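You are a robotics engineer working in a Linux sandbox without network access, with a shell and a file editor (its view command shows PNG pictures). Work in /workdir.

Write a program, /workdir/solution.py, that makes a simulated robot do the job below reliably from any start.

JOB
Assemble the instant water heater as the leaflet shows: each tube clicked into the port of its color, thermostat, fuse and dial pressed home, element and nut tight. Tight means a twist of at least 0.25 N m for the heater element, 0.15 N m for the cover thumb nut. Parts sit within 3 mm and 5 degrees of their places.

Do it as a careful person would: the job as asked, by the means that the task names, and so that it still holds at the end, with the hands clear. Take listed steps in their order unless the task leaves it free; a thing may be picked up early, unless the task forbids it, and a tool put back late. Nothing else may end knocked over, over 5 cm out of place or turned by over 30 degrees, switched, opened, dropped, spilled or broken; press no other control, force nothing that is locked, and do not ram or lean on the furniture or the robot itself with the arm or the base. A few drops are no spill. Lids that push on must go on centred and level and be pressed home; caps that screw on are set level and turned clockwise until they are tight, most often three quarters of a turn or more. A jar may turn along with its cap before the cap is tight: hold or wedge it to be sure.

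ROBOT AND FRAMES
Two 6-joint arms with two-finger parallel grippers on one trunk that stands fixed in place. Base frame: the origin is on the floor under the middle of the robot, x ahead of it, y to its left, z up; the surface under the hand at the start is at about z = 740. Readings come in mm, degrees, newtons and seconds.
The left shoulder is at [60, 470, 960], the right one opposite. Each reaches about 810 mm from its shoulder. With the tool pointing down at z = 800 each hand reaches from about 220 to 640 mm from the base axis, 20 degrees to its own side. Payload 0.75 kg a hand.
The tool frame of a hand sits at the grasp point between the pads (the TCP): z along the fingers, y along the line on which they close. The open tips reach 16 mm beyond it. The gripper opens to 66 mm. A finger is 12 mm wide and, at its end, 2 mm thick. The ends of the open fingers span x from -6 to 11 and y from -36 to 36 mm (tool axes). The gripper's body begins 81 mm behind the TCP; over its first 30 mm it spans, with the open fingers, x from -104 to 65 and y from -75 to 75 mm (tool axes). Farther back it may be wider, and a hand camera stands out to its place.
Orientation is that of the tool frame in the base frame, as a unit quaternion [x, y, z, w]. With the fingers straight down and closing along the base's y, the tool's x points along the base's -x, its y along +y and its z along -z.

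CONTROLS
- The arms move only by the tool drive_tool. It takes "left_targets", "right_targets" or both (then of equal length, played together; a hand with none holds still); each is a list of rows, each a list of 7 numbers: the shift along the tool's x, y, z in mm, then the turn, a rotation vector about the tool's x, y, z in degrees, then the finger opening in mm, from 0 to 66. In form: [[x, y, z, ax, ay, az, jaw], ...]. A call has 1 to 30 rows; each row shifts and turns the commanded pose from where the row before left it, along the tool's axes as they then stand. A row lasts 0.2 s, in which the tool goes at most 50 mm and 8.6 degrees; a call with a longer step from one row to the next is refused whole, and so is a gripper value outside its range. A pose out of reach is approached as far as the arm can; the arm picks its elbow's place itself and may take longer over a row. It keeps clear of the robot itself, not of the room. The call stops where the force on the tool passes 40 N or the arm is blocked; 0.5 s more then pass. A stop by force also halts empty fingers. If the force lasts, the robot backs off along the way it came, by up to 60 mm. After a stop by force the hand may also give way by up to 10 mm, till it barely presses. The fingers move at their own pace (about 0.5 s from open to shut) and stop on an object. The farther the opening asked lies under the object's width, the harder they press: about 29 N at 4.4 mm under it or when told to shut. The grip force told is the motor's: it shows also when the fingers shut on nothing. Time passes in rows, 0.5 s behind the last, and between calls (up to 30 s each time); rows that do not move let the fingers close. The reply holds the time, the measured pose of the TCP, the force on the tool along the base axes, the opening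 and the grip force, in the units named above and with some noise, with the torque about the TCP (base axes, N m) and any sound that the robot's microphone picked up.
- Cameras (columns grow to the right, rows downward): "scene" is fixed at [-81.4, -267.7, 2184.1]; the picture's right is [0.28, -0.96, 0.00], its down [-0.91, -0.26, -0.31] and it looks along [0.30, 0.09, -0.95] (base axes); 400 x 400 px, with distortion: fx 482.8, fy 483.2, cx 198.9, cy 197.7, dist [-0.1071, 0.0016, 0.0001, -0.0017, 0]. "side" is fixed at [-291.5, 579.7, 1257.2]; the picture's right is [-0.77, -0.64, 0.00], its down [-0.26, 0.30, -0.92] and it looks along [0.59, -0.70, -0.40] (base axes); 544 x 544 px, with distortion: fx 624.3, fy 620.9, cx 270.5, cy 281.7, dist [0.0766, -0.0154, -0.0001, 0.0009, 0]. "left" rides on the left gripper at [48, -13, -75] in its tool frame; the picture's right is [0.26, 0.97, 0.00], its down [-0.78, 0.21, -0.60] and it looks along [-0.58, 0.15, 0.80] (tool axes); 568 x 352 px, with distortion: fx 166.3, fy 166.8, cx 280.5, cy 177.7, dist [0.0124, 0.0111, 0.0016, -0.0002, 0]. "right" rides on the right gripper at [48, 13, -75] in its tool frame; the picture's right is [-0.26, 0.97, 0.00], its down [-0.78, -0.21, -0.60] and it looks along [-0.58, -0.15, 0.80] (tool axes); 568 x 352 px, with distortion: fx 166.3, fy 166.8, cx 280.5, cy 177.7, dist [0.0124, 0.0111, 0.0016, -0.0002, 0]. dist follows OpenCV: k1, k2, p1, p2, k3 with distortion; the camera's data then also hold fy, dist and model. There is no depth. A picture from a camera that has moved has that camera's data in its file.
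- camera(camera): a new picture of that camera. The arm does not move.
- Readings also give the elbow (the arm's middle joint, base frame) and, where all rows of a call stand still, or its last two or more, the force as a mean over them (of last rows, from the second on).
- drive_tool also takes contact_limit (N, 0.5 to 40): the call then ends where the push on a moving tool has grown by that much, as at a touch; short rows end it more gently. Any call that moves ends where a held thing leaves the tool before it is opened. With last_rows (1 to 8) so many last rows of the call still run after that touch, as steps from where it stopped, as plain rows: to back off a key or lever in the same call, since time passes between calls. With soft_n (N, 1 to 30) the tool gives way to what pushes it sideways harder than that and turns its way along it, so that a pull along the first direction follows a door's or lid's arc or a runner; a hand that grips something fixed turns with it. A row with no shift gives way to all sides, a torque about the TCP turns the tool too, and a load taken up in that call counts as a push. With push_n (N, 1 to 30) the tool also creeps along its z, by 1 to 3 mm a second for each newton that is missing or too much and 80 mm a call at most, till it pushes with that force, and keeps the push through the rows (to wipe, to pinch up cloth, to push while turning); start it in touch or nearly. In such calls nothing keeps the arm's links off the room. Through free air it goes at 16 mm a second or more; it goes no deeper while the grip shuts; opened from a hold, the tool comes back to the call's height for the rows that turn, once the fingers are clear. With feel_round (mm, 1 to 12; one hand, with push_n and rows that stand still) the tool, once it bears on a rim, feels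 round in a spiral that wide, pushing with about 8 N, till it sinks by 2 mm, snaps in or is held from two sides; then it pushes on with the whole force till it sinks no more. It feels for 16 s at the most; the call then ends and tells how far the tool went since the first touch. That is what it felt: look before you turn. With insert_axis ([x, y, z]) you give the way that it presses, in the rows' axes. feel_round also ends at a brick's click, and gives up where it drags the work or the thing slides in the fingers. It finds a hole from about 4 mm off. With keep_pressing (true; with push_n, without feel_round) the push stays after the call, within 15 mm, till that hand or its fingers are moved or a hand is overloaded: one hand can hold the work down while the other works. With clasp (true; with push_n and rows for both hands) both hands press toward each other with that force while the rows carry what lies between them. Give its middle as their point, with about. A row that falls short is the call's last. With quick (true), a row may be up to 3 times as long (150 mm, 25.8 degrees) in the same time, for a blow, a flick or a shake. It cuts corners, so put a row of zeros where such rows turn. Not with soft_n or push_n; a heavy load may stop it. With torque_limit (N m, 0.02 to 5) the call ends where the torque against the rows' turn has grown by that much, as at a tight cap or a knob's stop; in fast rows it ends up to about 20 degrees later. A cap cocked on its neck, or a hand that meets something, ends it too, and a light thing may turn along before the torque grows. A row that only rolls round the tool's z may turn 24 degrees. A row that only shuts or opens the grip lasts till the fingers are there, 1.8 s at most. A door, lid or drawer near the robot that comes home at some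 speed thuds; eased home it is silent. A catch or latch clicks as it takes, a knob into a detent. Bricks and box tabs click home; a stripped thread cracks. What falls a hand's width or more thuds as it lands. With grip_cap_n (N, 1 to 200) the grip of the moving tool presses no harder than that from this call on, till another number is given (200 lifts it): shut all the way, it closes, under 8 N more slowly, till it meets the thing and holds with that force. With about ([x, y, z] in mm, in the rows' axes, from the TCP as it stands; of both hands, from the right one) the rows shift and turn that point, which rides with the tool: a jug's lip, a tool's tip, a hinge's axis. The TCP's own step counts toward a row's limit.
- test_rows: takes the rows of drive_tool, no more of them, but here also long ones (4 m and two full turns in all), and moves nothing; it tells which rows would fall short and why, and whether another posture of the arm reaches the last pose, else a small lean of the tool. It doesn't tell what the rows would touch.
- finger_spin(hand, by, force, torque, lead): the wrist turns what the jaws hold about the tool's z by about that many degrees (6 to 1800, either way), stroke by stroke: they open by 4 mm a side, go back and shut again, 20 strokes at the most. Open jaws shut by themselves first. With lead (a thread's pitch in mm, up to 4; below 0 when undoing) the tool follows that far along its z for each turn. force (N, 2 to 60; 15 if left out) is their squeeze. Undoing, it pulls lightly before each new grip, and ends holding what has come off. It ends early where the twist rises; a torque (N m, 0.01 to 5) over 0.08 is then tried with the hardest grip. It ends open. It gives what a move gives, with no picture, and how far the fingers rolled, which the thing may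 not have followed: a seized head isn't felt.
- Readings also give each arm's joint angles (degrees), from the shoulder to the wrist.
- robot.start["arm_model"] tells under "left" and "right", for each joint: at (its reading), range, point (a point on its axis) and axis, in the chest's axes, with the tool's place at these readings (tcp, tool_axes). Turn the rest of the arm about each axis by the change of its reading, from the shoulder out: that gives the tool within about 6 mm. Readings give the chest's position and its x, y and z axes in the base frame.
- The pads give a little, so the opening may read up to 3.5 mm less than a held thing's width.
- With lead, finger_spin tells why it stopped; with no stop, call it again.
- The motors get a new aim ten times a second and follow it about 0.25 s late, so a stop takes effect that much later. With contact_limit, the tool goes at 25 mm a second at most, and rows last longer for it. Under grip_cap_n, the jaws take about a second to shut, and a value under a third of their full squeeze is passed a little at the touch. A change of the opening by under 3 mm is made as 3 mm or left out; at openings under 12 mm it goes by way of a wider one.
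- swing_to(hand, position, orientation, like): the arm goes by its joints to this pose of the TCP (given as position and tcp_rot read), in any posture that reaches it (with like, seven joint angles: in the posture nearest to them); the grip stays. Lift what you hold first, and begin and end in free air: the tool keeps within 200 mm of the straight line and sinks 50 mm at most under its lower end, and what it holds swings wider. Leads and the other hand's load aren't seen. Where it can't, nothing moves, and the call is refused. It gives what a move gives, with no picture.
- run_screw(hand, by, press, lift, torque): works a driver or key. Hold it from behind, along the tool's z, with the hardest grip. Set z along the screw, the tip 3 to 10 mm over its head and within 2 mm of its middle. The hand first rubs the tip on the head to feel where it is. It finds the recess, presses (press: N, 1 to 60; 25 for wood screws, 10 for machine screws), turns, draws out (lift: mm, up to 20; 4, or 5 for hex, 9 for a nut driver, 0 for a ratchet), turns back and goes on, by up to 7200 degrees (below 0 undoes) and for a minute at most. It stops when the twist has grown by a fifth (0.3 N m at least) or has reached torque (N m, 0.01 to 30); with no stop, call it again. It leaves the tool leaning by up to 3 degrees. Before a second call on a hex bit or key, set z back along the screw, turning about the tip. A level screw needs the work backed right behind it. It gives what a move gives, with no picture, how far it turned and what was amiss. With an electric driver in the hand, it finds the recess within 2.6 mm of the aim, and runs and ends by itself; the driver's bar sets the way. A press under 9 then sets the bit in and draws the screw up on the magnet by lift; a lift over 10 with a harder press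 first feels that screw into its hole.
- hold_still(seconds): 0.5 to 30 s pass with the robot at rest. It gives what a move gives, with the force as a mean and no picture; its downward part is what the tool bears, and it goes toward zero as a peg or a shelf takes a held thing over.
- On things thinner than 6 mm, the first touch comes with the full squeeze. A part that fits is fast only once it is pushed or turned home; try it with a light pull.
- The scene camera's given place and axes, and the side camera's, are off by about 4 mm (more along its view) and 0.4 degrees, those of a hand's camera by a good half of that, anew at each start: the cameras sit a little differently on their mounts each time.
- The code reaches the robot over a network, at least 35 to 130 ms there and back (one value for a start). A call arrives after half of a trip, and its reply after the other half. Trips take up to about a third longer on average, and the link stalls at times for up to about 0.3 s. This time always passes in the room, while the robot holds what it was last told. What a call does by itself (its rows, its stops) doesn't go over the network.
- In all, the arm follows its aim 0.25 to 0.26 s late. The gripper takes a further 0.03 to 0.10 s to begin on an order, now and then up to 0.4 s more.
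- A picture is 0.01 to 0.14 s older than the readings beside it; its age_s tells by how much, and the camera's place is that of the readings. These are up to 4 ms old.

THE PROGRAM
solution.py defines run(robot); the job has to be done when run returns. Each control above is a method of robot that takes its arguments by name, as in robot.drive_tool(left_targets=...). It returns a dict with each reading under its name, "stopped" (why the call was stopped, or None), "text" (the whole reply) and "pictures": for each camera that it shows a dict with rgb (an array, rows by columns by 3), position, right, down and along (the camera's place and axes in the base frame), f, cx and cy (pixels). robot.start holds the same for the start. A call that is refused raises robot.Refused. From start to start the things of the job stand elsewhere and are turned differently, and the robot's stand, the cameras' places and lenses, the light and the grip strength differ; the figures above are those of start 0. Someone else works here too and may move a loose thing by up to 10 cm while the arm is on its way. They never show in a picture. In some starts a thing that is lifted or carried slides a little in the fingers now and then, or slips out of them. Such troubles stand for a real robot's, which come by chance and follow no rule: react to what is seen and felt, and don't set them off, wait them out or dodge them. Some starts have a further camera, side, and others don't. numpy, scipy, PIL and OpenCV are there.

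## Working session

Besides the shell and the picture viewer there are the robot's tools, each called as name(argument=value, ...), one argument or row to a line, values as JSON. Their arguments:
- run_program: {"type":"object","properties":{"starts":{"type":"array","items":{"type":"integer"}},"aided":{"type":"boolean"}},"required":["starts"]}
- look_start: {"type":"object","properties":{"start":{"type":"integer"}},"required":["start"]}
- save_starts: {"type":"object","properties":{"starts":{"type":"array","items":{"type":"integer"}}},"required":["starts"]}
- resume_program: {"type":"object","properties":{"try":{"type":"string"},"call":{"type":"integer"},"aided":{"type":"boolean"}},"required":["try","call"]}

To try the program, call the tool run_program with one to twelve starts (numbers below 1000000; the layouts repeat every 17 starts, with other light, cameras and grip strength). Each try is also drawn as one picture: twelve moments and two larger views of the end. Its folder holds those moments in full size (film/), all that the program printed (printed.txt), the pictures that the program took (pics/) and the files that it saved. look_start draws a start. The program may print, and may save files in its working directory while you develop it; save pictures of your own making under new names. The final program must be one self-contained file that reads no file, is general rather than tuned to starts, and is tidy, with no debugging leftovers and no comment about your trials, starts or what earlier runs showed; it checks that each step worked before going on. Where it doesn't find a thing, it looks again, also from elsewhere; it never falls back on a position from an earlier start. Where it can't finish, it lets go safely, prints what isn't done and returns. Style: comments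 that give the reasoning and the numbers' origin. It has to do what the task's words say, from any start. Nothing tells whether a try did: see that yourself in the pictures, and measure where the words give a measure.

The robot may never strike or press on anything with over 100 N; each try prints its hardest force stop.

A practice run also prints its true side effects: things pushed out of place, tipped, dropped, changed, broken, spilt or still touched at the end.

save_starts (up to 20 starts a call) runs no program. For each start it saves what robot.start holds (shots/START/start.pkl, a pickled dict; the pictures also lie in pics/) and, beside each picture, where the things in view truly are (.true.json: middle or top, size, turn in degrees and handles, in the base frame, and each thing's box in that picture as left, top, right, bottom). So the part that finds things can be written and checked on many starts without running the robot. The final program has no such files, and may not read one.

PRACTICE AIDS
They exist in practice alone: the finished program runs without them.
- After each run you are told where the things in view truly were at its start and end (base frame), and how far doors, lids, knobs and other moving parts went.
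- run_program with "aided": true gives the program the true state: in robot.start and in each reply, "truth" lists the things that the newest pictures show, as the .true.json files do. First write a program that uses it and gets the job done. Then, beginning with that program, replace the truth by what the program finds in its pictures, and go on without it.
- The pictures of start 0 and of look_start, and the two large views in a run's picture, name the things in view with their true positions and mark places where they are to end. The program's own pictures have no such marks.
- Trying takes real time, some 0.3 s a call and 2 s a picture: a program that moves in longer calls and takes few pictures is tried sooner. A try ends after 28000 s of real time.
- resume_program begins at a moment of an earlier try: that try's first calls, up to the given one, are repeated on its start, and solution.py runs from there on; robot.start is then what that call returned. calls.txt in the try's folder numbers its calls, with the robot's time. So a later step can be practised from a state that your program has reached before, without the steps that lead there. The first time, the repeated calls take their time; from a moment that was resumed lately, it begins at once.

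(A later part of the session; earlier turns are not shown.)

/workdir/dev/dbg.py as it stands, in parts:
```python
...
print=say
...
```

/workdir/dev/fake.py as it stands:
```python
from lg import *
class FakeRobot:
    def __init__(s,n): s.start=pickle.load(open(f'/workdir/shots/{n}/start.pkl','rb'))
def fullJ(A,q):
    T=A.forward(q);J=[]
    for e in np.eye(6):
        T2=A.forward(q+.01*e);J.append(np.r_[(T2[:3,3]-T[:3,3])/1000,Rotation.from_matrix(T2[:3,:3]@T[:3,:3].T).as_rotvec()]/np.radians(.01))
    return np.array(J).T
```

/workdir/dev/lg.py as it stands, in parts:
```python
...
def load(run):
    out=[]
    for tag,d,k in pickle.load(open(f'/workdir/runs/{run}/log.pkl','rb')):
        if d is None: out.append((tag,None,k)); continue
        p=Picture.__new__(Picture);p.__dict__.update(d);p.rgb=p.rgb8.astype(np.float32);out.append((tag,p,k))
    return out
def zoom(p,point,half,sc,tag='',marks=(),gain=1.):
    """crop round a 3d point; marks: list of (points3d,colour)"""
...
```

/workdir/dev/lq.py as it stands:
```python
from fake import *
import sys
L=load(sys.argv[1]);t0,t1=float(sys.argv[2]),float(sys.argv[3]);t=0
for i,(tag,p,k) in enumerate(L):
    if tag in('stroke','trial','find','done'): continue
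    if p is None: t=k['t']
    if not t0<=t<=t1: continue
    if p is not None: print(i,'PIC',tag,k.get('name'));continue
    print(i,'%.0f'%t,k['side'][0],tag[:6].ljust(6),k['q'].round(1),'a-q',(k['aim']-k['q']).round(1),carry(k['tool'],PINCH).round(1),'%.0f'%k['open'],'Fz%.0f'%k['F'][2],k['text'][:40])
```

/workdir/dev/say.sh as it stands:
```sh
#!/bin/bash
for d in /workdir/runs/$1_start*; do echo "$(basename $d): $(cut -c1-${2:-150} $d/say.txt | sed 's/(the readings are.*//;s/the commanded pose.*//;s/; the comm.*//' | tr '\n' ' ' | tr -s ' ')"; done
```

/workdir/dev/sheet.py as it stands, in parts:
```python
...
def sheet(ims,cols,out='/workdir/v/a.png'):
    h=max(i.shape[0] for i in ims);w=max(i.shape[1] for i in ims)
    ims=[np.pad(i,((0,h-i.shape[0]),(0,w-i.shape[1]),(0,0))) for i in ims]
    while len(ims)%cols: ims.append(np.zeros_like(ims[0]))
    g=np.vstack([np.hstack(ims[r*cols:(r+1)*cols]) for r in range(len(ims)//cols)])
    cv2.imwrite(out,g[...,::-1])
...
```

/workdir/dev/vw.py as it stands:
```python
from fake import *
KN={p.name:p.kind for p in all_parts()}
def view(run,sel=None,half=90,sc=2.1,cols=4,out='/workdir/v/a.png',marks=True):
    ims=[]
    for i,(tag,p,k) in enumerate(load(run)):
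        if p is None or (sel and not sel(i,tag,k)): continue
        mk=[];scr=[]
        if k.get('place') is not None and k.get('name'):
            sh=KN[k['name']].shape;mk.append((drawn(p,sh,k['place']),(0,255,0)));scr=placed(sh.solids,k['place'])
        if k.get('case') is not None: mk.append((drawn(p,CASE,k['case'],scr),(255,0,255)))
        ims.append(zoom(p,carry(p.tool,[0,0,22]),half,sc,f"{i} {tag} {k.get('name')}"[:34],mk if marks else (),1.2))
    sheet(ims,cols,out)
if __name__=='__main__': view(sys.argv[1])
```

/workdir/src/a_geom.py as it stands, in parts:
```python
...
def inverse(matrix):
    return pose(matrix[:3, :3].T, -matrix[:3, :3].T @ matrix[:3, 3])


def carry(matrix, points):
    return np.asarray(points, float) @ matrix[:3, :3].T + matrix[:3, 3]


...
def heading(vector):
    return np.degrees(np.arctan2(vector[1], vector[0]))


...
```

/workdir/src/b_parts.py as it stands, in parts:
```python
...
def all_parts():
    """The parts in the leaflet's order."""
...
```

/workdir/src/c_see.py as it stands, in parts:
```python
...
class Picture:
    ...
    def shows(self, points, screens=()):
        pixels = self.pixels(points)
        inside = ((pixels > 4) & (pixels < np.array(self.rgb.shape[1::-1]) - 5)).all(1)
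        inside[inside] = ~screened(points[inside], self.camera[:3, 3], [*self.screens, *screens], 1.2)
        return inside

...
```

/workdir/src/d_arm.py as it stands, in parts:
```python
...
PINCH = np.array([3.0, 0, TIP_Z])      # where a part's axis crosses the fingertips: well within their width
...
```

View /workdir/runs/034_start54/film.png

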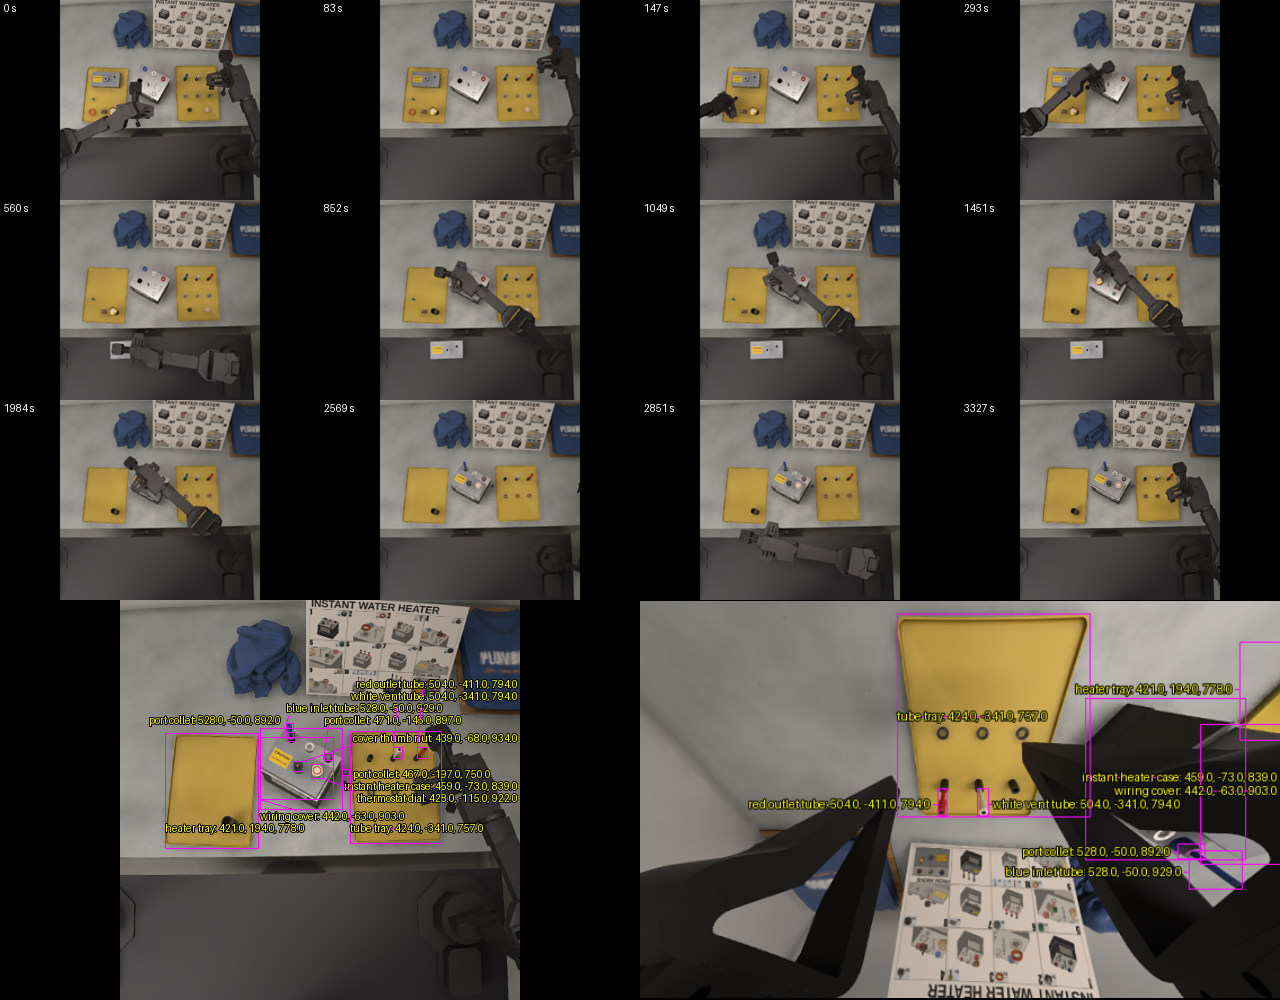

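```bash
cd /workdir/dev; python3 lq.py 034_start54 2240 2345 | cut -c1-170; python3 - <<'EOF'
from vw import *
L=load('034_start54');t=0;idx=[]
for i,(tag,p,k) in enumerate(L):
    if p is None: t=k['t']
    elif 2255<=t<=2345: idx.append(i)
print(idx)
view('034_start54',lambda i,tag,k:i in idx[-12:],half=130,sc=1.3,cols=4)
EOF
```

```text
1333 2242 r follow [41.3 34.4 46.   3.  68.5 -3.3] a-q [-0.1 -1.4 -0.6  0.1 -0.3  0. ] [ 524.   -54.2 1038.6] 13 Fz0 
1334 PIC seated collet for the blue port
1335 2244 r follow [41.3 36.6 41.2  3.  72.8 -3. ] a-q [-0.1 -1.2 -0.8  0.  -0.4 -0.1] [ 524.   -54.5 1039.3] 13 Fz-7 
1336 PIC held blue tube
1337 2247 r follow [41.3 41.5 39.9  2.7 73.4 -2.9] a-q [ 0.1 -1.1 -1.2 -0.   0.4  0. ] [529.2 -50.9 993.9] 13 Fz4 
1338 2248 r dip    [41.4 42.2 39.5  2.7 74.1 -2.8] a-q [ 0.1 -0.8 -0.8  0.  -0.4 -0.1] [528.3 -51.6 988.2] 13 Fz-6 
1339 2250 r dip    [41.4 42.4 39.8  2.6 73.7 -2.9] a-q [ 0.  -0.6 -1.1  0.1  0.  -0. ] [528.6 -51.3 984. ] 13 Fz-5 
1340 2250 r dip    [41.3 42.7 39.7  2.8 73.8 -2.9] a-q [ 0.1 -0.7 -1.  -0.1 -0.   0. ] [528.8 -50.9 981.8] 13 Fz-5 
1341 2252 r nudge  [41.4 43.2 38.9  2.8 74.  -3.1] a-q [ 0.1 -1.2 -0.2  0.  -0.5  0.1] [529.8 -49.7 981.9] 13 Fz-3 
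1342 2254 r nudge  [41.3 43.3 38.8  2.9 74.1 -2.9] a-q [ 0.1 -1.3 -0.1 -0.1 -0.4  0.1] [529.8 -49.5 981.3] 13 Fz-0 
1343 2255 r nudge  [41.3 43.2 39.3  2.9 74.2 -3.1] a-q [ 0.1 -1.2 -0.6 -0.1 -0.4  0.2] [528.3 -51.  978.4] 13 Fz-5 
1344 2257 r dip    [41.3 43.5 39.3  2.8 73.7 -3.1] a-q [ 0.1 -0.7 -0.6 -0.   0.1  0.2] [529.8 -49.6 975.5] 13 Fz5 
1345 2261 r circle [41.3 44.1 38.9  2.6 74.4 -3. ] a-q [ 0.1 -1.2 -0.1  0.2 -0.6  0.1] [529.6 -50.9 971.4] 13 Fz0 
1346 2262 r dip    [41.4 44.9 39.   2.6 73.9 -2.9] a-q [ 0.  -1.1 -0.3  0.2 -0.1  0.1] [530.2 -49.6 962. ] 13 Fz1 
1347 2264 r dip    [41.3 45.1 39.3  2.8 73.7 -3. ] a-q [ 0.1 -0.6 -0.6  0.1  0.1  0.1] [530.1 -49.7 957.8] 13 Fz3 
1348 2268 r circle [41.3 45.1 39.4  2.7 73.5 -3. ] a-q [ 0.1 -0.5 -0.7  0.1  0.3  0.1] [530.4 -49.7 957.8] 13 Fz-3 
1350 2269 r ease   [41.3 42.7 44.3  2.9 69.5 -3. ] a-q [ 0.1  0.6  0.6 -0.2  1.   0.1] [529.8 -50.3 957.3] 13 Fz16 
1351 2271 r ease   [41.4 42.8 44.3  2.5 69.7 -2.8] a-q [ 0.   1.3  1.1  0.1  1.4 -0.1] [529.1 -50.5 956.5] 13 Fz17 heard: snap
1352 2272 r ease   [41.4 43.  43.7  2.6 70.2 -2.8] a-q [ 0.  -1.6 -0.3 -0.1 -0.4 -0. ] [528.9 -50.4 956.7] 13 Fz-6 
1353 2274 r grip   [41.5 43.1 43.7  2.2 69.7 -2.7] a-q [-0.1 -1.7 -0.3  0.3  0.1 -0.1] [530.7 -49.5 957.1] 24 Fz1 
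1354 2276 r follow [41.5 44.9 34.7  2.  77.  -2.8] a-q [ 0.  -1.7 -0.6  0.2  0.1  0.1] [532.1 -50.  986.3] 24 Fz0 
1356 PIC unseated collet for the white port
1357 2279 r follow [41.4 44.2 33.8  1.9 78.2 -2.7] a-q [ 0.1 -1.7 -0.8 -0.   0.2  0.1] [530.4 -52.2 998.2] 65 Fz5 
1358 2281 r follow [40.3 37.6 43.2  1.3 84.4  0.7] a-q [-0.2 -1.5 -0.3  0.1 -0.2 -0.2] [ 501.3  -96.6 1000. ] 65 Fz3 
1359 PIC unseated collet for the white port
1360 2285 r follow [ 36.9  40.   37.5  10.3  92.9 -61.8] a-q [ 0.1 -1.3 -0.  -0.  -0.7 -0.1] [ 493.2 -105.8 1005.7] 65 Fz-4 
1361 PIC unseated collet for the white port
1362 2293 r follow [43.2 40.1 38.3 -7.6 91.8 62.6] a-q [-0.  -1.4 -1.   0.1  0.5  0.3] [ 494.5 -104.3 1001.6] 65 Fz3 
1363 PIC unseated collet for the white port
1364 2297 r follow [ 43.2  47.   19.2  -8.  105.3  60.9] a-q [-0.  -1.  -0.4  0.1 -0.4 -0.1] [ 492.1 -106.5 1030.8] 65 Fz-4 
1365 2306 r follow [ 33.8  39.5  39.9  19.1  88.1 -85.7] a-q [ 0.  -1.1 -1.   0.2  0.1  0.1] [ 503.9  -97.6 1008. ] 38 Fz-5 
1366 2308 r follow [ 33.8  48.   39.7  19.2  88.2 -85.8] a-q [ 0.  -1.2 -0.7  0.2 -0.1  0.1] [504.6 -96.5 923.9] 38 Fz1 
1367 PIC standing collet for the white port
1368 2310 r follow [ 33.2  47.4  41.4  19.2  87.4 -86.7] a-q [-0.1 -1.8 -0.6  0.2  0.1  0.1] [ 506.6 -102.6  920. ] 38 Fz1 
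1369 2313 r dip    [ 33.2  50.6  41.1  19.2  87.5 -86.7] a-q [-0.1 -1.  -0.3  0.1 -0.   0.1] [ 504.4 -104.   890.1] 38 Fz3 
1370 2314 r dip    [ 33.2  50.7  41.3  19.2  87.7 -86.7] a-q [-0.1 -0.7 -0.4  0.1 -0.2  0.1] [ 503.1 -104.8  887.6] 38 Fz1 
1371 2316 r dip    [ 33.1  51.1  41.3  19.3  87.7 -86.7] a-q [-0.  -0.8 -0.5  0.1 -0.2  0.1] [ 502.7 -105.1  883.3] 38 Fz-2 
1372 2317 r dip    [ 33.1  51.5  41.   19.3  87.7 -86.7] a-q [-0.  -0.7 -0.2  0.1 -0.2  0.1] [ 503.4 -104.7  881.8] 38 Fz0 
1373 2318 r dip    [ 33.1  51.3  41.4  19.4  87.3 -86.7] a-q [ 0.  -0.2 -0.5 -0.   0.2  0.1] [ 503.7 -104.6  881.8] 39 Fz10 
1374 2320 r dip    [ 33.1  50.5  41.2  19.3  87.9 -86.7] a-q [ 0.  -2.4 -0.4  0.1 -0.4  0.1] [ 503.3 -105.2  890. ] 38 Fz-5 
1375 2321 r dip    [ 33.1  49.6  41.4  19.1  87.5 -86.7] a-q [ 0.  -2.  -0.5  0.2  0.1  0.1] [ 505.4 -104.5  898.5] 38 Fz-1 
1376 2322 r dip    [ 33.1  49.9  41.7  19.1  87.7 -86.7] a-q [-0.  -0.6 -0.9  0.3 -0.1  0.1] [ 503.3 -105.7  893.4] 38 Fz-0 
1377 PIC standing collet for the white port
1378 2324 r follow [ 33.1  50.5  40.3  19.2  88.2 -86.4] a-q [ 0.  -1.1 -1.   0.2  0.1  0.1] [ 505.4 -104.2  894.3] 38 Fz-0 
1379 2325 r grip   [ 33.8  50.4  40.3  19.6  88.1 -86.6] a-q [0. 0. 0. 0. 0. 0.] [500.3 -96.9 896.6] 0 Fz1 stopped in row 2 (right hand): the force
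1380 2327 r grip   [ 33.8  50.5  39.9  19.6  88.5 -86.5] a-q [ 0.  -0.1  0.4  0.1 -0.4 -0.1] [500.4 -97.2 897.7] 20 Fz0 heard: thud
1381 2330 r follow [ 33.9  51.3  32.1  19.3  95.8 -84.3] a-q [-0.  -1.4  0.5  0.2 -0.8 -0.2] [498.5 -99.3 930. ] 20 Fz-4 
1382 2333 r follow [ 33.9  44.3  31.2  19.1  96.5 -84.1] a-q [ 0.  -1.8  0.2  0.2 -0.5 -0.2] [ 498.4 -100.6 1004.3] 38 Fz-6 
1383 2335 r follow [ 33.5  34.   50.7  18.6  78.6 -73.2] a-q [-0.  -1.3 -1.1  0.1  0.5  0.1] [ 507.3 -101.8 1005.5] 38 Fz4 
1384 2337 r follow [ 33.5  42.2  50.1  18.6  79.2 -73.2] a-q [-0.  -1.2 -0.5  0.1 -0.1  0.1] [ 507.8 -101.4  926.3] 38 Fz0 
1385 PIC lost collet for the white port
1386 2341 r follow [ 33.5  42.2  44.5  17.8  84.7 -71.3] a-q [ 0.  -1.3 -1.   0.2  0.5 -0.2] [ 508.2 -103.8  954.2] 38 Fz1 
1387 2343 r follow [ 33.5  37.4  44.2  17.6  85.2 -71.5] a-q [ 0.  -1.5 -0.6  0.1 -0.4  0.2] [ 506.3 -105.9 1003.9] 66 Fz-3 
[1356, 1359, 1361, 1363, 1367, 1377, 1385]
```

View /workdir/v/a.png

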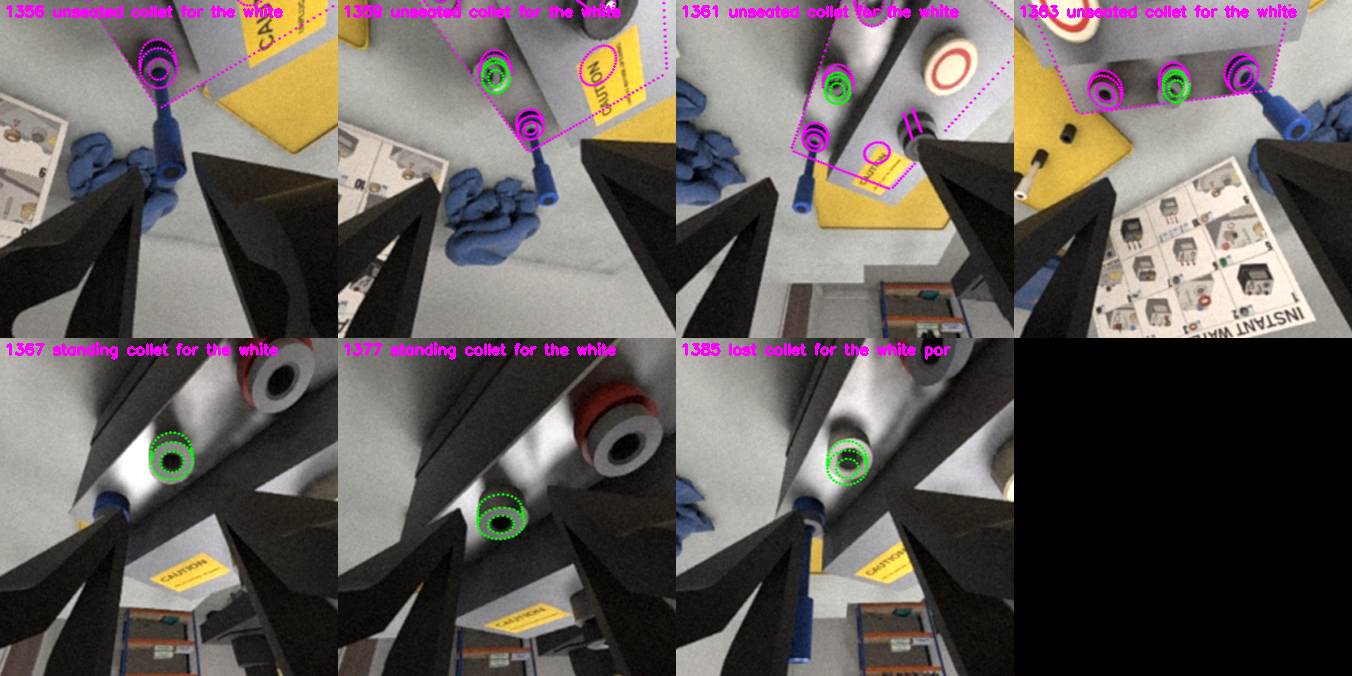

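```bash
cd /workdir/dev; python3 - <<'EOF'
from vw import *
L=load('034_start54');t=0;ims=[]
P={p.name:p for p in all_parts()}
last=None
for i,(tag,p,k) in enumerate(L):
    if p is None: t=k['t'];continue
    if k.get('case') is not None: last=k['case']
    if 1400<t<2330 and tag in('seated','unseated'):
        print(i,round(t),tag,k['name'],(inverse(k['case']@P[k['name']].seat)@k['place'])[:3,3].round(1))
        if t>1560 and ('collet' in k['name'] or 'cover' in k['name']):
            c=carry(k['case'],[-25+0*0,48,12]) if 0 else carry(k['case'],[27,48,12])
            ims.append(zoom(p,c,60,3,f"{i} {round(t)} {tag} {k['name'][-12:]}",(),1.2))
sheet(ims[-12:],4,'/workdir/v/a.png')
EOF
```

```text
849 1435 seated collet for the blue port [-0.1 -0.1  0.5]
851 1438 seated collet for the blue port [-0.   0.   0.6]
869 1467 seated collet for the blue port [ 0.1 -0.  -0.4]
906 1524 seated collet for the white port [ 0.  0. -0.]
908 1527 seated collet for the white port [-0.  -0.1 -0.1]
921 1548 seated collet for the white port [ 0.   0.1 -0.2]
955 1600 seated collet for the red port [-0.2 -0.1  0.7]
959 1607 seated collet for the red port [-0.3 -0.2  0.9]
975 1632 seated collet for the red port [-0.2  0.1  1. ]
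1014 1694 seated cover [ 0.7  0.3 -0.1]
1016 1694 seated cover [0.4 0.4 0. ]
1034 1726 seated cover [0.3 0.3 0.1]
1047 1743 seated thumb nut [ 0.1 -0.   5.7]
1111 1849 seated thumb nut [-0.2  0.   4.2]
1171 1954 seated thumb nut [-0.3  0.   2.6]
1231 2060 seated thumb nut [-0.3  0.   1.2]
1317 2212 seated collet for the blue port [ 0.   0.  -0.1]
1334 2242 seated collet for the blue port [-0.  -0.1 -0.6]
1356 2277 unseated collet for the white port [0. 0. 0.]
1359 2281 unseated collet for the white port [0. 0. 0.]
1361 2285 unseated collet for the white port [0. 0. 0.]
1363 2293 unseated collet for the white port [0. 0. 0.]
```

View /workdir/v/a.png

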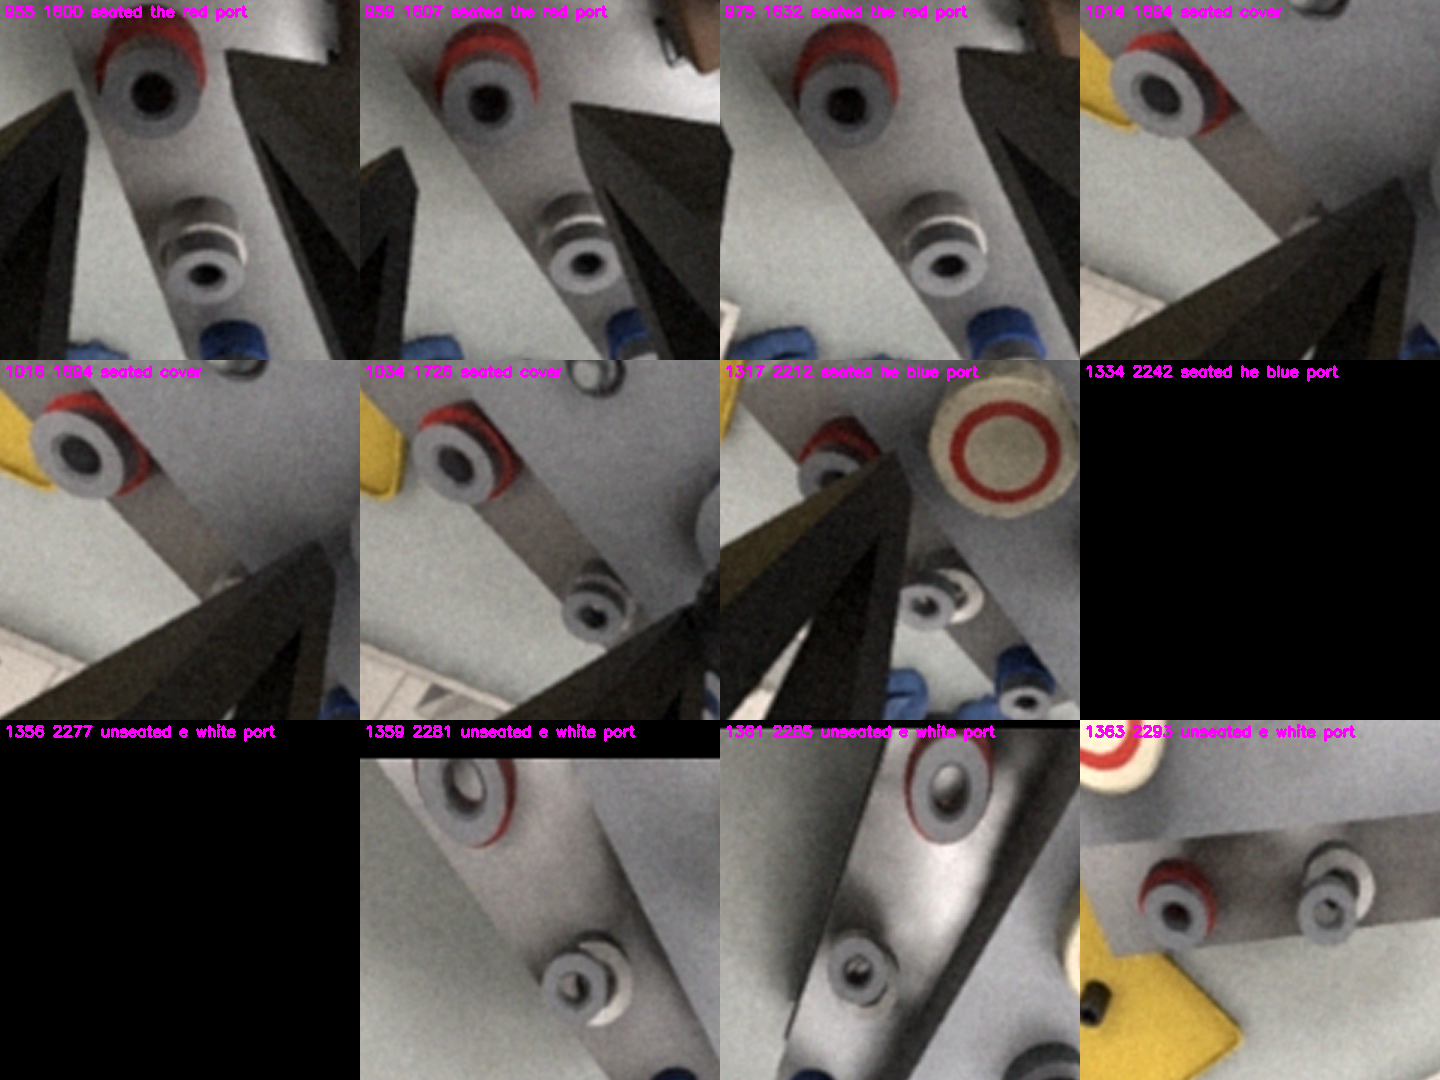

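```bash
cd /workdir/dev; python3 - <<'EOF'
from vw import *
L=load('034_start54');t=0;ims=[]
last=None
for i,(tag,p,k) in enumerate(L):
    if p is None: t=k['t'];continue
    if k.get('case') is not None: last=k['case']
    if 1720<t<2215:
        c=carry(last,[0,48,12])
        if p.shows(c[None])[0] or 1: ims.append(zoom(p,c,45,2.2,f"{i} {round(t)} {tag[:4]} {k['name'][:6]}",(),1.3))
print(len(ims))
sheet(ims,7,'/workdir/v/a.png')
EOF
grep -n "heard\|stopped" ../runs/034_start54/calls.txt | head; sed -n 1,5p ../runs/034_start54/calls.txt | cut -c1-200
```

```text
21
1 0.8 s swing_to
2 1.6 s swing_to
3 7.1 s drive_tool
4 9.3 s drive_tool
5 9.4 s camera
```

View /workdir/v/a.png

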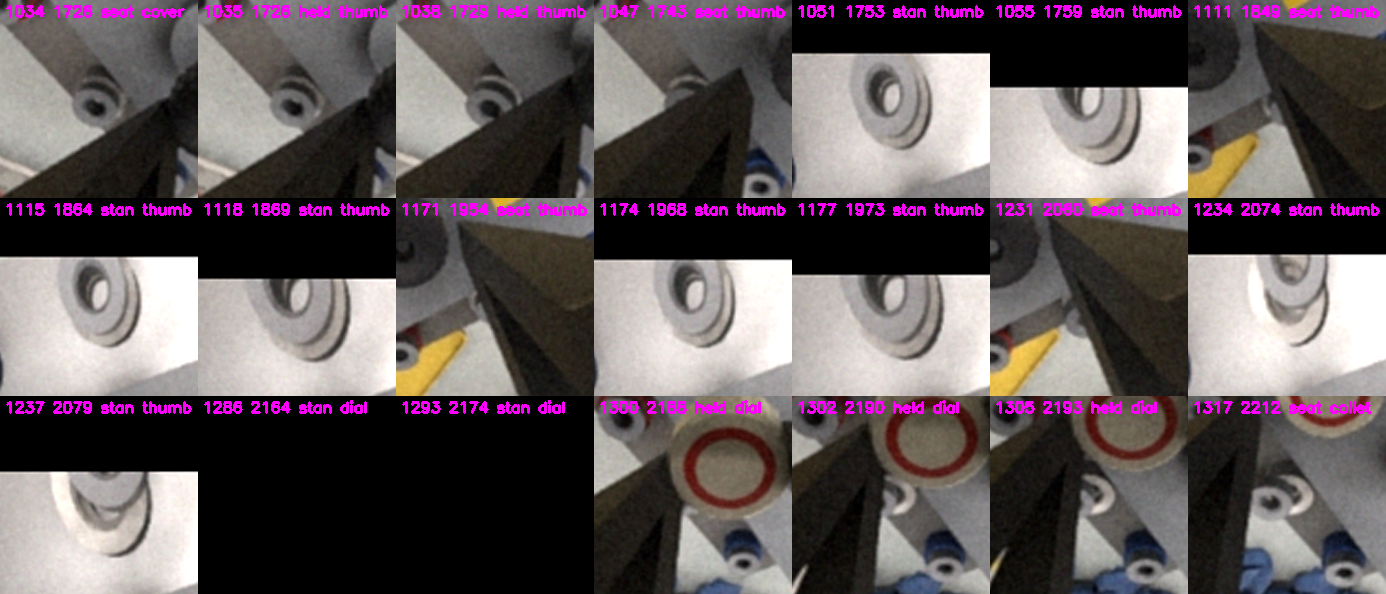

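```bash
cd /workdir/dev; python3 - <<'EOF'
from fake import *
L=load('034_start54');t=0
for i,(tag,p,k) in enumerate(L):
    if p is None and 'q' in k and 1965<k['t']<2062:
        print(i,'%.0f'%k['t'],tag[:6].ljust(6),carry(k['tool'],PINCH).round(1),'roll %.0f'%k['q'][5],'%.0f'%k['open'],k['F'].round(0),k['M'].round(2),k['text'][:40])
    if p is not None and k.get('case') is not None and 1030<i<1390: print(i,'case',k['case'][:3,3].round(1),'%.1f'%heading(k['case'][:3,0]))
EOF
grep -l "collet.*not seen\|collet.*not where" ../runs/0*/say.txt
```

```text
1034 case [460.8 -73.4 879.7] -120.3
1035 case [460.8 -73.4 879.7] -120.3
1038 case [460.8 -73.3 879.7] -120.4
1047 case [460.7 -73.2 879.9] -120.3
1111 case [460.8 -73.  880. ] -120.4
1171 case [460.6 -72.8 879.9] -120.3
1173 1968 follow [440.9 -66.7 964. ] roll -100 35 [-1. -1. -2.] [ 0.09 -0.06 -0.04] 
1175 1971 dip    [441.1 -66.7 945.8] roll -100 35 [-8. -9. -1.] [ 0.1  -0.05 -0.01] 
1176 1973 dip    [440.5 -67.3 938.3] roll -100 35 [-11. -12.  -3.] [ 0.17 -0.03  0.04] 
1178 1974 dip    [441.1 -66.7 935.5] roll -100 35 [-5. -5.  1.] [ 0.12 -0.05  0.  ] 
1179 1975 dip    [441.1 -66.7 933.9] roll -100 35 [3. 2. 3.] [-0.02  0.14  0.05] 
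1180 1976 grip   [440.6 -67.7 933.9] roll -100 23 [1. 1. 6.] [0.05 0.04 0.03] 
1181 1978 roll   [440.5 -67.9 933.9] roll -81 23 [-13. -14.   0.] [-0.05 -0.19  0.07] 
1182 1980 roll   [440.5 -68.1 933.8] roll -61 23 [2. 1. 6.] [-0.31  0.44  0.09] 
1183 1981 roll   [440.4 -68.1 933.8] roll -41 23 [6. 7. 9.] [-0.25  0.44  0.11] 
1184 1983 roll   [440.3 -68.2 933.6] roll -21 23 [ 8.  9. 11.] [-0.26  0.48  0.11] 
1185 1984 roll   [440.3 -68.  933.5] roll -1 23 [-1. -1.  6.] [-0.14  0.32  0.1 ] 
1186 1986 roll   [440.4 -67.8 933.4] roll 19 23 [ 7.  8. 11.] [-0.11  0.16  0.13] 
1187 1988 roll   [440.4 -67.6 933.2] roll 39 23 [ 6.  6. 11.] [-0.04  0.04  0.14] 
1188 1989 roll   [440.2 -67.4 933.4] roll 59 23 [ 5.  5. 10.] [-0.19  0.21  0.14] 
1189 1991 roll   [440.3 -67.4 933.2] roll 80 23 [5. 5. 9.] [-0.33  0.3   0.15] 
1190 1992 roll   [439.9 -67.3 933.2] roll 99 23 [-12. -12.  -1.] [-0.25  0.01  0.09] 
1192 1994 roll   [439.9 -67.3 933.2] roll 99 23 [-6. -8.  2.] [-0.31  0.29 -0.11] 
1193 1995 grip   [439.7 -67.9 935.5] roll 99 35 [-10. -10.  -3.] [ 0.04  0.09 -0.01] 
1194 2003 roll   [441.1 -66.3 928.8] roll -100 35 [3. 4. 2.] [-0.03  0.11 -0.05] 
1195 2004 nudge  [440.6 -69.9 927. ] roll -101 35 [-6. -7. -2.] [-0.06  0.05  0.04] 
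1196 2006 dip    [441.2 -69.4 931.3] roll -101 35 [ 2.  2. -2.] [ 0.13 -0.05 -0.02] 
1197 2007 grip   [441.5 -68.7 931.7] roll -101 24 [ 0.  1. -2.] [-0.06 -0.03  0.  ] 
1198 2008 roll   [441.2 -69.  931.7] roll -81 24 [ 5.  4. -0.] [-0.21  0.22  0.14] 
1199 2010 roll   [440.7 -69.4 931.5] roll -61 24 [15. 16.  4.] [-0.23  0.4   0.12] 
1200 2012 roll   [440.2 -69.4 931.5] roll -41 24 [12. 12.  1.] [-0.1   0.44  0.14] 
1201 2013 roll   [439.6 -69.3 931.4] roll -21 24 [11. 12.  0.] [-0.06  0.44  0.16] 
1202 2015 roll   [439.2 -69.  931.2] roll -1 24 [ 9. 12.  1.] [-0.11  0.15  0.12] 
1203 2016 roll   [438.8 -68.8 931.4] roll 19 24 [-10. -10.  -5.] [0.36 0.13 0.12] 
1204 2018 roll   [438.7 -68.2 931.3] roll 39 24 [ 9. 11.  0.] [-0.2   0.19  0.17] 
1205 2020 roll   [438.8 -67.6 931.1] roll 59 24 [ 7.  9. -0.] [0.08 0.15 0.1 ] 
1206 2021 roll   [438.8 -67.1 931.2] roll 79 24 [-15. -14.  -8.] [ 0.35 -0.25  0.09] 
1207 2023 roll   [438.9 -66.8 931.2] roll 99 24 [-12. -12.  -6.] [ 0.03 -0.03  0.08] 
1209 2024 roll   [439.1 -66.7 931.2] roll 99 24 [10. 12.  1.] [-0.05  0.42 -0.06] 
1210 2025 grip   [439.  -67.6 932. ] roll 98 35 [ 1.  2. -3.] [-0.03  0.14  0.09] 
1211 2033 roll   [441.3 -68.  934.8] roll -100 35 [7. 8. 1.] [ 0.06  0.01 -0.07] 
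1212 2034 dip    [440.6 -68.  930.6] roll -100 35 [5. 6. 2.] [-0.13 -0.01 -0.08] 
1213 2035 dip    [439.9 -69.2 930.9] roll -100 35 [ 6.  6. -2.] [-0.04  0.09 -0.06] 
1214 2036 dip    [440.7 -67.6 936.1] roll -100 35 [12. 13.  0.] [-0.15  0.   -0.07] 
1215 2038 dip    [439.8 -68.6 932.4] roll -100 35 [-10. -11.  -2.] [ 0.    0.07 -0.02] 
1216 2039 grip   [440.2 -67.6 931.3] roll -100 23 [-12. -12.  -1.] [ 0.15 -0.09 -0.03] 
1217 2041 roll   [440.4 -67.7 931.2] roll -81 23 [8. 9. 8.] [-0.21  0.2   0.09] 
1218 2042 roll   [440.3 -67.8 931.1] roll -61 23 [ 8. 10.  7.] [-0.31  0.32  0.12] 
1219 2044 roll   [440.3 -67.5 930.7] roll -41 23 [5. 6. 4.] [-0.18  0.43  0.16] 
1220 2046 roll   [440.5 -67.6 930.9] roll -21 23 [5. 4. 4.] [-0.12  0.42  0.12] 
1221 2048 roll   [440.5 -67.5 930.6] roll -1 23 [-8. -8. -0.] [ 0.27 -0.02  0.08] 
1222 2049 roll   [440.4 -67.6 930.7] roll 19 23 [-5. -6.  1.] [ 0.35 -0.03  0.13] 
1223 2051 roll   [440.6 -67.5 930.7] roll 39 23 [1. 1. 3.] [0.04 0.02 0.13] 
1224 2052 roll   [440.7 -67.8 930.6] roll 59 23 [5. 5. 4.] [0.02 0.08 0.15] 
1225 2054 roll   [440.7 -67.9 930.7] roll 79 23 [9. 9. 6.] [-0.02  0.1   0.14] 
1226 2056 roll   [440.4 -67.9 930.7] roll 99 23 [ 0. -1.  2.] [-0.07  0.12  0.13] 
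1228 2057 roll   [440.5 -67.9 930.7] roll 99 23 [11. 13.  9.] [-0.19  0.44 -0.08] 
1229 2058 grip   [439.8 -67.9 930.6] roll 99 35 [-5. -5. -2.] [-0.05 -0.01 -0.06] 
1230 2060 follow [440.9 -67.6 945.2] roll 98 35 [13. 14.  3.] [-0.08  0.01 -0.01] 
1231 case [460.6 -72.9 879.7] -120.4
1300 case [460.6 -72.9 879.7] -120.4
1302 case [460.4 -73.2 880. ] -120.4
1305 case [460.4 -73.1 880.3] -120.4
1317 case [460.4 -73.5 880.3] -120.3
1334 case [460.9 -73.1 879.8] -120.3
1336 case [460.9 -73.1 879.8] -120.3
1356 case [461.4 -72.7 878.6] -120.4
1359 case [461.1 -73.1 879.1] -120.4
1361 case [461.1 -73.2 879.9] -120.3
1363 case [460.9 -72.9 879.4] -120.4
1389 case [460.9 -72.9 879.4] -120.4
../runs/034_start54/say.txt
```

```bash
cd /workdir; grep -il "collet" runs/0*/say.txt | head -20; grep -i "collet" runs/0*/say.txt | cut -c1-220 | grep -v 034_start54 | head -30; ls runs | tr '\n' ' ' | cut -c1-1500
```

```text
runs/025_start1/say.txt
runs/025_start10/say.txt
runs/025_start2/say.txt
runs/026_start1/say.txt
runs/026_start12/say.txt
runs/026_start3/say.txt
runs/033_start54/say.txt
runs/034_start54/say.txt
runs/025_start1/say.txt:Not done: fuse, collet for the blue port, collet for the white port, collet for the red port, cover, thumb nut, dial, blue tube, white tube, red tube
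runs/025_start10/say.txt:Not done: fuse, collet for the blue port, collet for the white port, collet for the red port, cover, thumb nut, dial, blue tube, white tube, red tube
runs/025_start2/say.txt:Not done: element, thermostat, fuse, collet for the red port, collet for the white port, collet for the blue port, cover, thumb nut, dial, red tube, white tube, blue tube
runs/026_start1/say.txt:Not done: thermostat, fuse, collet for the blue port, collet for the white port, collet for the red port, cover, thumb nut, dial, blue tube, white tube, red tube
runs/026_start12/say.txt:Not done: gasket, element, thermostat, fuse, collet for the blue port, collet for the white port, collet for the red port, cover, thumb nut, dial, blue tube, white tube, red tube
runs/026_start3/say.txt:Not done: gasket, element, thermostat, fuse, collet for the blue port, collet for the white port, collet for the red port, cover, thumb nut, dial, blue tube, white tube, red tube
runs/033_start54/say.txt:Not done: element, thermostat, fuse, collet for the blue port, collet for the white port, collet for the red port, cover, thumb nut, dial, blue tube, white tube, red tube
002_start0 003_start0 004_start0 005_start0 006_start0 006_start11 006_start5 007_start12 008_start12 009_start12 009_start5 010_start12 011_start21 011_start3 012_start3 013_start12 013_start8 014_start12 014_start7 015_start12 015_start7 016_start12 016_start7 017_start12 017_start7 018_start12 019_start0 019_start12 020_start0 020_start3 021_start0 021_start3 022_start0 022_start7 023_start0 023_start3 024_start1 024_start10 024_start13 024_start14 024_start2 024_start4 024_start6 024_start9 025_start1 025_start10 025_start13 025_start14 025_start15 025_start16 025_start2 025_start4 025_start6 025_start9 026_start1 026_start10 026_start11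 026_start12 026_start14 026_start2 026_start3 026_start5 026_start6 026_start7 026_start8 026_start9 027_start17 027_start18 027_start19 027_start20 027_start24 027_start25 027_start29 027_start30 027_start31 027_start32 027_start33 027_start38 028_start24 029_start24 030_start24 031_start22 031_start23 031_start24 031_start26 031_start27 031_start28 031_start34 031_start35 031_start36 031_start37 031_start38 031_start39 032_start35 033_start35 033_start40 033_start41 033_start42 033_start43 033_start44 033_start45 033_start46 033_start52 033_start54 033_start55 033_start56 034_start46 034_start54 034_start55 
```

```bash
cd /workdir; ls runs/027_start24 runs/034_start54; for r in 026 027; do dev/say.sh $r 420; done | grep -i "Trouble\|Not done" | cut -c1-430
```

```text
runs/027_start24:
calls.txt
film
film.png
log.pkl
pics
printed.txt
say.txt
solution.py

runs/034_start54:
calls.txt
film
film.png
log.pkl
pics
printed.txt
say.txt
solution.py
026_start1: gas:l0+-0.0 ele:l6+0.5 Trouble: the cover is not where it was seen. t 444 ['rest_cover', 'take', 'pick', 'straddle', 'ss', 'see_standing'] ! 483 stopped in row 6 (left hand): the held thing left the tool; Trouble: stopped in row 6 (left hand): the held thing left the tool; t 483 ['rest_cover', 'set_down', 'approach', 'travel', 'move', 'travel', 'follow', 'send'] Trouble: the cover is not where it was seen. t 514 ['
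026_start11: gas:r0+0.1 ! 530 stopped in row 4 (right hand): the held thing left the tool; Trouble: stopped in row 4 (right hand): the held thing left the tool; t 530 + ['install', 'screw', 'stroke', 'roll', 'send'] ele:r150.6 Trouble: the thermostat is not where it was seen. t 611 ['hand_over', 'take', 'pick', 'straddle', 'ss', 'see_standing'] the:r0-+c fus:r0-+c ! 1015 stopped in row 6 (right hand): the force on the tool pas
026_start12: Trouble: the gasket is not where it was seen. t 254 ['install', 'put_in', 'fetch', 'take', 'pick', 'straddle', 'ss', 'see_standing'] Trouble: the gasket is not where it was seen. t 267 ['install', 'put_in', 'fetch', 'take', 'pick', 'straddle', 'ss', 'see_standing'] Trouble: the gasket is not where it was seen. t 280 ['install', 'put_in', 'fetch', 'take', 'pick', 'straddle', 'ss', 'see_standing'] Trouble: the gaske
026_start14: gas:r0+-0.0 ele:r12+0.7 the:r0+c Trouble: the fuse does not go into its seat. t 1020 ++?++?++??+ ['install', 'put_in'] ! 1082 heard: pop Trouble: the fuse does not go into its seat. t 1215 --?-??-??-??-?-??? ['install', 'put_in'] fus:r0+c col:r0+0.0 col:r0+u0.4 col:r0+0.6 cov:r0+0.1 thu:r0+-0.8 dia:r0+c blu:r9+c whi:r0+c red:r0--+c 
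026_start2:  ! 144 stopped in row 6 (left hand): the held thing left the tool; Trouble: stopped in row 6 (left hand): the held thing left the tool; t 144 ['rest_cover', 'set_down', 'approach', 'travel', 'move', 'travel', 'follow', 'send'] gas:r0+0.2 ! 367 stopped in row 7 (right hand): the held thing left the tool; Trouble: stopped in row 7 (right hand): the held thing left the tool; t 367 ['install', 'put_in', 'fetch', 'take'
026_start3: Trouble: the gasket is not where it was seen. t 138 ['install', 'put_in', 'fetch', 'take', 'pick', 'straddle', 'ss', 'see_standing'] Trouble: the gasket is not where it was seen. t 287 ['install', 'put_in', 'fetch', 'take', 'pick', 'straddle', 'ss', 'see_standing'] Trouble: the gasket is not where it was seen. t 303 ['install', 'put_in', 'fetch', 'take', 'pick', 'straddle', 'ss', 'see_standing'] Trouble: the gasket
026_start5: Trouble: the gasket is not where it was seen. t 248 ['install', 'put_in', 'fetch', 'take', 'pick', 'straddle', 'ss', 'see_standing'] gas:r0+-0.0 ele:l21+0.8 Trouble: the thermostat is not where it was seen. t 616 ['hand_over', 'take', 'pick', 'straddle', 'ss', 'see_standing'] the:r0---+c fus:r0+c ! 1055 stopped in row 4 (right hand): the force on the tool passed its limit at 40 N col:r15+-0.5 ! 1149 stopped in row 
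026_start6: gas:r0+0.1 ele:r12+0.7 the:r0-+c fus:r0+c ! 938 stopped in row 6 (right hand): the force on the tool passed its limit at 41 N col:r0+0.9 col:r0+-1.1 ! 1094 stopped in row 4 (right hand): the force on the tool passed its limit at 40 N Trouble: stopped in row 4 (right hand): the force on the tool passed its limit at 40 N t 1094 + ['install', 'press_from_above', 'dip', 'send'] col:r00.7 cov:r0+0.4 thu:r0+-0.4 dia:r0+c
026_start7: gas:r0+0.2 ! 632 stopped in row 3 (right hand): the force on the tool passed its limit at 40 N Trouble: stopped in row 3 (right hand): the force on the tool passed its limit at 40 N t 632 + ['install', 'screw', 'lower', 'dip', 'send'] ele:l180.7 the:r18+c Trouble: the fuse is not where it was seen. t 830 ['hand_over', 'take', 'pick', 'straddle', 'ss', 'see_standing'] fus:r3+c ! 1138 stopped in row 6 (right hand): t
026_start8: gas:r0+0.0 ele:r18+1.2 the:r0-?+c Trouble: the fuse does not go into its seat. t 996 +++++++ ['install', 'put_in'] fus:l0+c col:r6+uuuuu0.8 col:r0+0.4 col:r0+uu1.1 cov:r0+1.1 Trouble: the thumb nut is not where it was seen. t 1440 ['install', 'put_in', 'fetch', 'take', 'pick', 'straddle', 'ss', 'see_standing'] Trouble: the thumb nut is not where it was seen. t 1468 ['install', 'put_in', 'fetch', 'take', 'pick', 'st
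027_start19: gas:r0+0.0 ele:r15+0.9 the:r0+c fus:r0+c col:r0+0.2 col:r0+0.6 col:r0+0.4 cov:r0+0.1 thu:r0+0.3 Trouble: the dial is not where it was seen. t 1691 ['install', 'put_in', 'fetch', 'take', 'pick', 'straddle', 'ss', 'see_standing'] dia:r0+c red:r9+c whi:r0-+c blu:r0+c 
027_start20: gas:l15+0.3 ele:r21+0.5 Trouble: the thermostat does not go into its seat. t 1023 ------- ['install', 'put_in'] the:r0+c fus:r0+c ! 1294 stopped in row 6 (right hand): the force on the tool passed its limit at 40 N col:r18+0.1 ! 1376 stopped in row 6 (right hand): the force on the tool passed its limit at 40 N col:r6+0.2 ! 1461 stopped in row 6 (right hand): the force on the tool passed its limit at 40 N col:r0+0.
027_start24: gas:r0+0.1 ele:l15+0.8 the:r18+c fus:r0+c ! 1032 stopped in row 6 (left hand): the force on the tool passed its limit at 40 N col:l24+-0.4 ! 1194 stopped in row 3 (left hand): the force on the tool passed its limit at 40 N col:l12+-0.7 ! 1359 stopped in row 6 (left hand): the force on the tool passed its limit at 40 N col:l0+-0.6 cov:r6+0.2 thu:r6+-0.2 ! 1920 heard: pop dia:r12+c Trouble: the red tube does not go 
027_start32: gas:r0+0.0 ele:r6+0.8 Trouble: the thermostat does not go into its seat. t 881 ------- ['install', 'put_in'] the:r0+c fus:r0??+c col:r0+1.0 col:r0+0.7 col:r0+-1.3 cov:r0+-0.5 thu:r0+0.1 dia:r0+c blu:r0+c whi:r0+c red:r0+c 
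027_start33: Trouble: the gasket is not seen in its seat. t 217 +uuuu ['install', 'put_in', 'see_seated'] gas:r0+-0.2 ele:l12-+0.5 the:r0-+c Trouble: the fuse does not go into its seat. t 1092 ?-------? ['install', 'put_in'] Trouble: the fuse does not go into its seat. t 1238 +++? ['install', 'put_in'] fus:r0+++uc col:r0+0.0 col:r0+0.6 ! 1652 stopped in row 6 (right hand): the force on the tool passed its limit at 40 N col:r0+
027_start38: gas:l9+0.1 ele:l15+0.5 the:r0---+c Trouble: the fuse does not go into its seat. t 941 +++?? ['install', 'put_in'] fus:r0+c col:r12+0.2 ! 1173 stopped in row 6 (right hand): the force on the tool passed its limit at 40 N col:r9+-0.4 ! 1249 stopped in row 6 (right hand): the force on the tool passed its limit at 40 N col:r6+-0.3 cov:r0+0.1 thu:r0+0.2 ! 1799 heard: pop dia:r0+c blu:r21+c Trouble: the white tube is no
```

```bash
cd /workdir/dev; tail -n +14 ../runs/027_start24/say.txt | cut -c1-200 | head -20; python3 - <<'EOF'
from vw import *
L=load('027_start24');t=0;ims=[]
last=None
for i,(tag,p,k) in enumerate(L):
    if p is None: t=k['t'];continue
    if k.get('case') is not None: last=k['case']
    if 1000<t<2000 and last is not None:
        c=carry(last,[55,48,12])
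        if p.shows(c[None])[0]: ims.append(zoom(p,c,45,2.2,f"{i} {round(t)} {tag[:4]} {str(k.get('name'))[:6]}",(),1.3))
print(len(ims))
sheet(ims[-35:],7,'/workdir/v/a.png')
EOF
```

```text
dia:r12+c
Trouble: the red tube does not go into its seat.
   t 2109 ------- ['install', 'put_in']
Trouble: the case is not where it was seen.
   t 2115  ['install', 'put_in', 'insert', 'approach', 'sc', 'see_case']
Trouble: the case is not where it was seen.
   t 2189  ['install', 'put_in', 'insert', 'approach', 'sc', 'see_case']
Trouble: the case cannot be found.
   t 2294  ['find_case']
Trouble: the case is not where it was seen.
   t 2364  ['install', 'put_in', 'insert', 'approach', 'sc', 'see_case']
Trouble: the case is not where it was seen.
   t 2437  ['install', 'put_in', 'insert', 'approach', 'sc', 'see_case']
Trouble: the case cannot be found.
   t 2542  ['find_case']
Trouble: the case is not where it was seen.
   t 2580  ['install', 'put_in', 'insert', 'approach', 'sc', 'see_case']
Not done: red tube, white tube, blue tube
38
```

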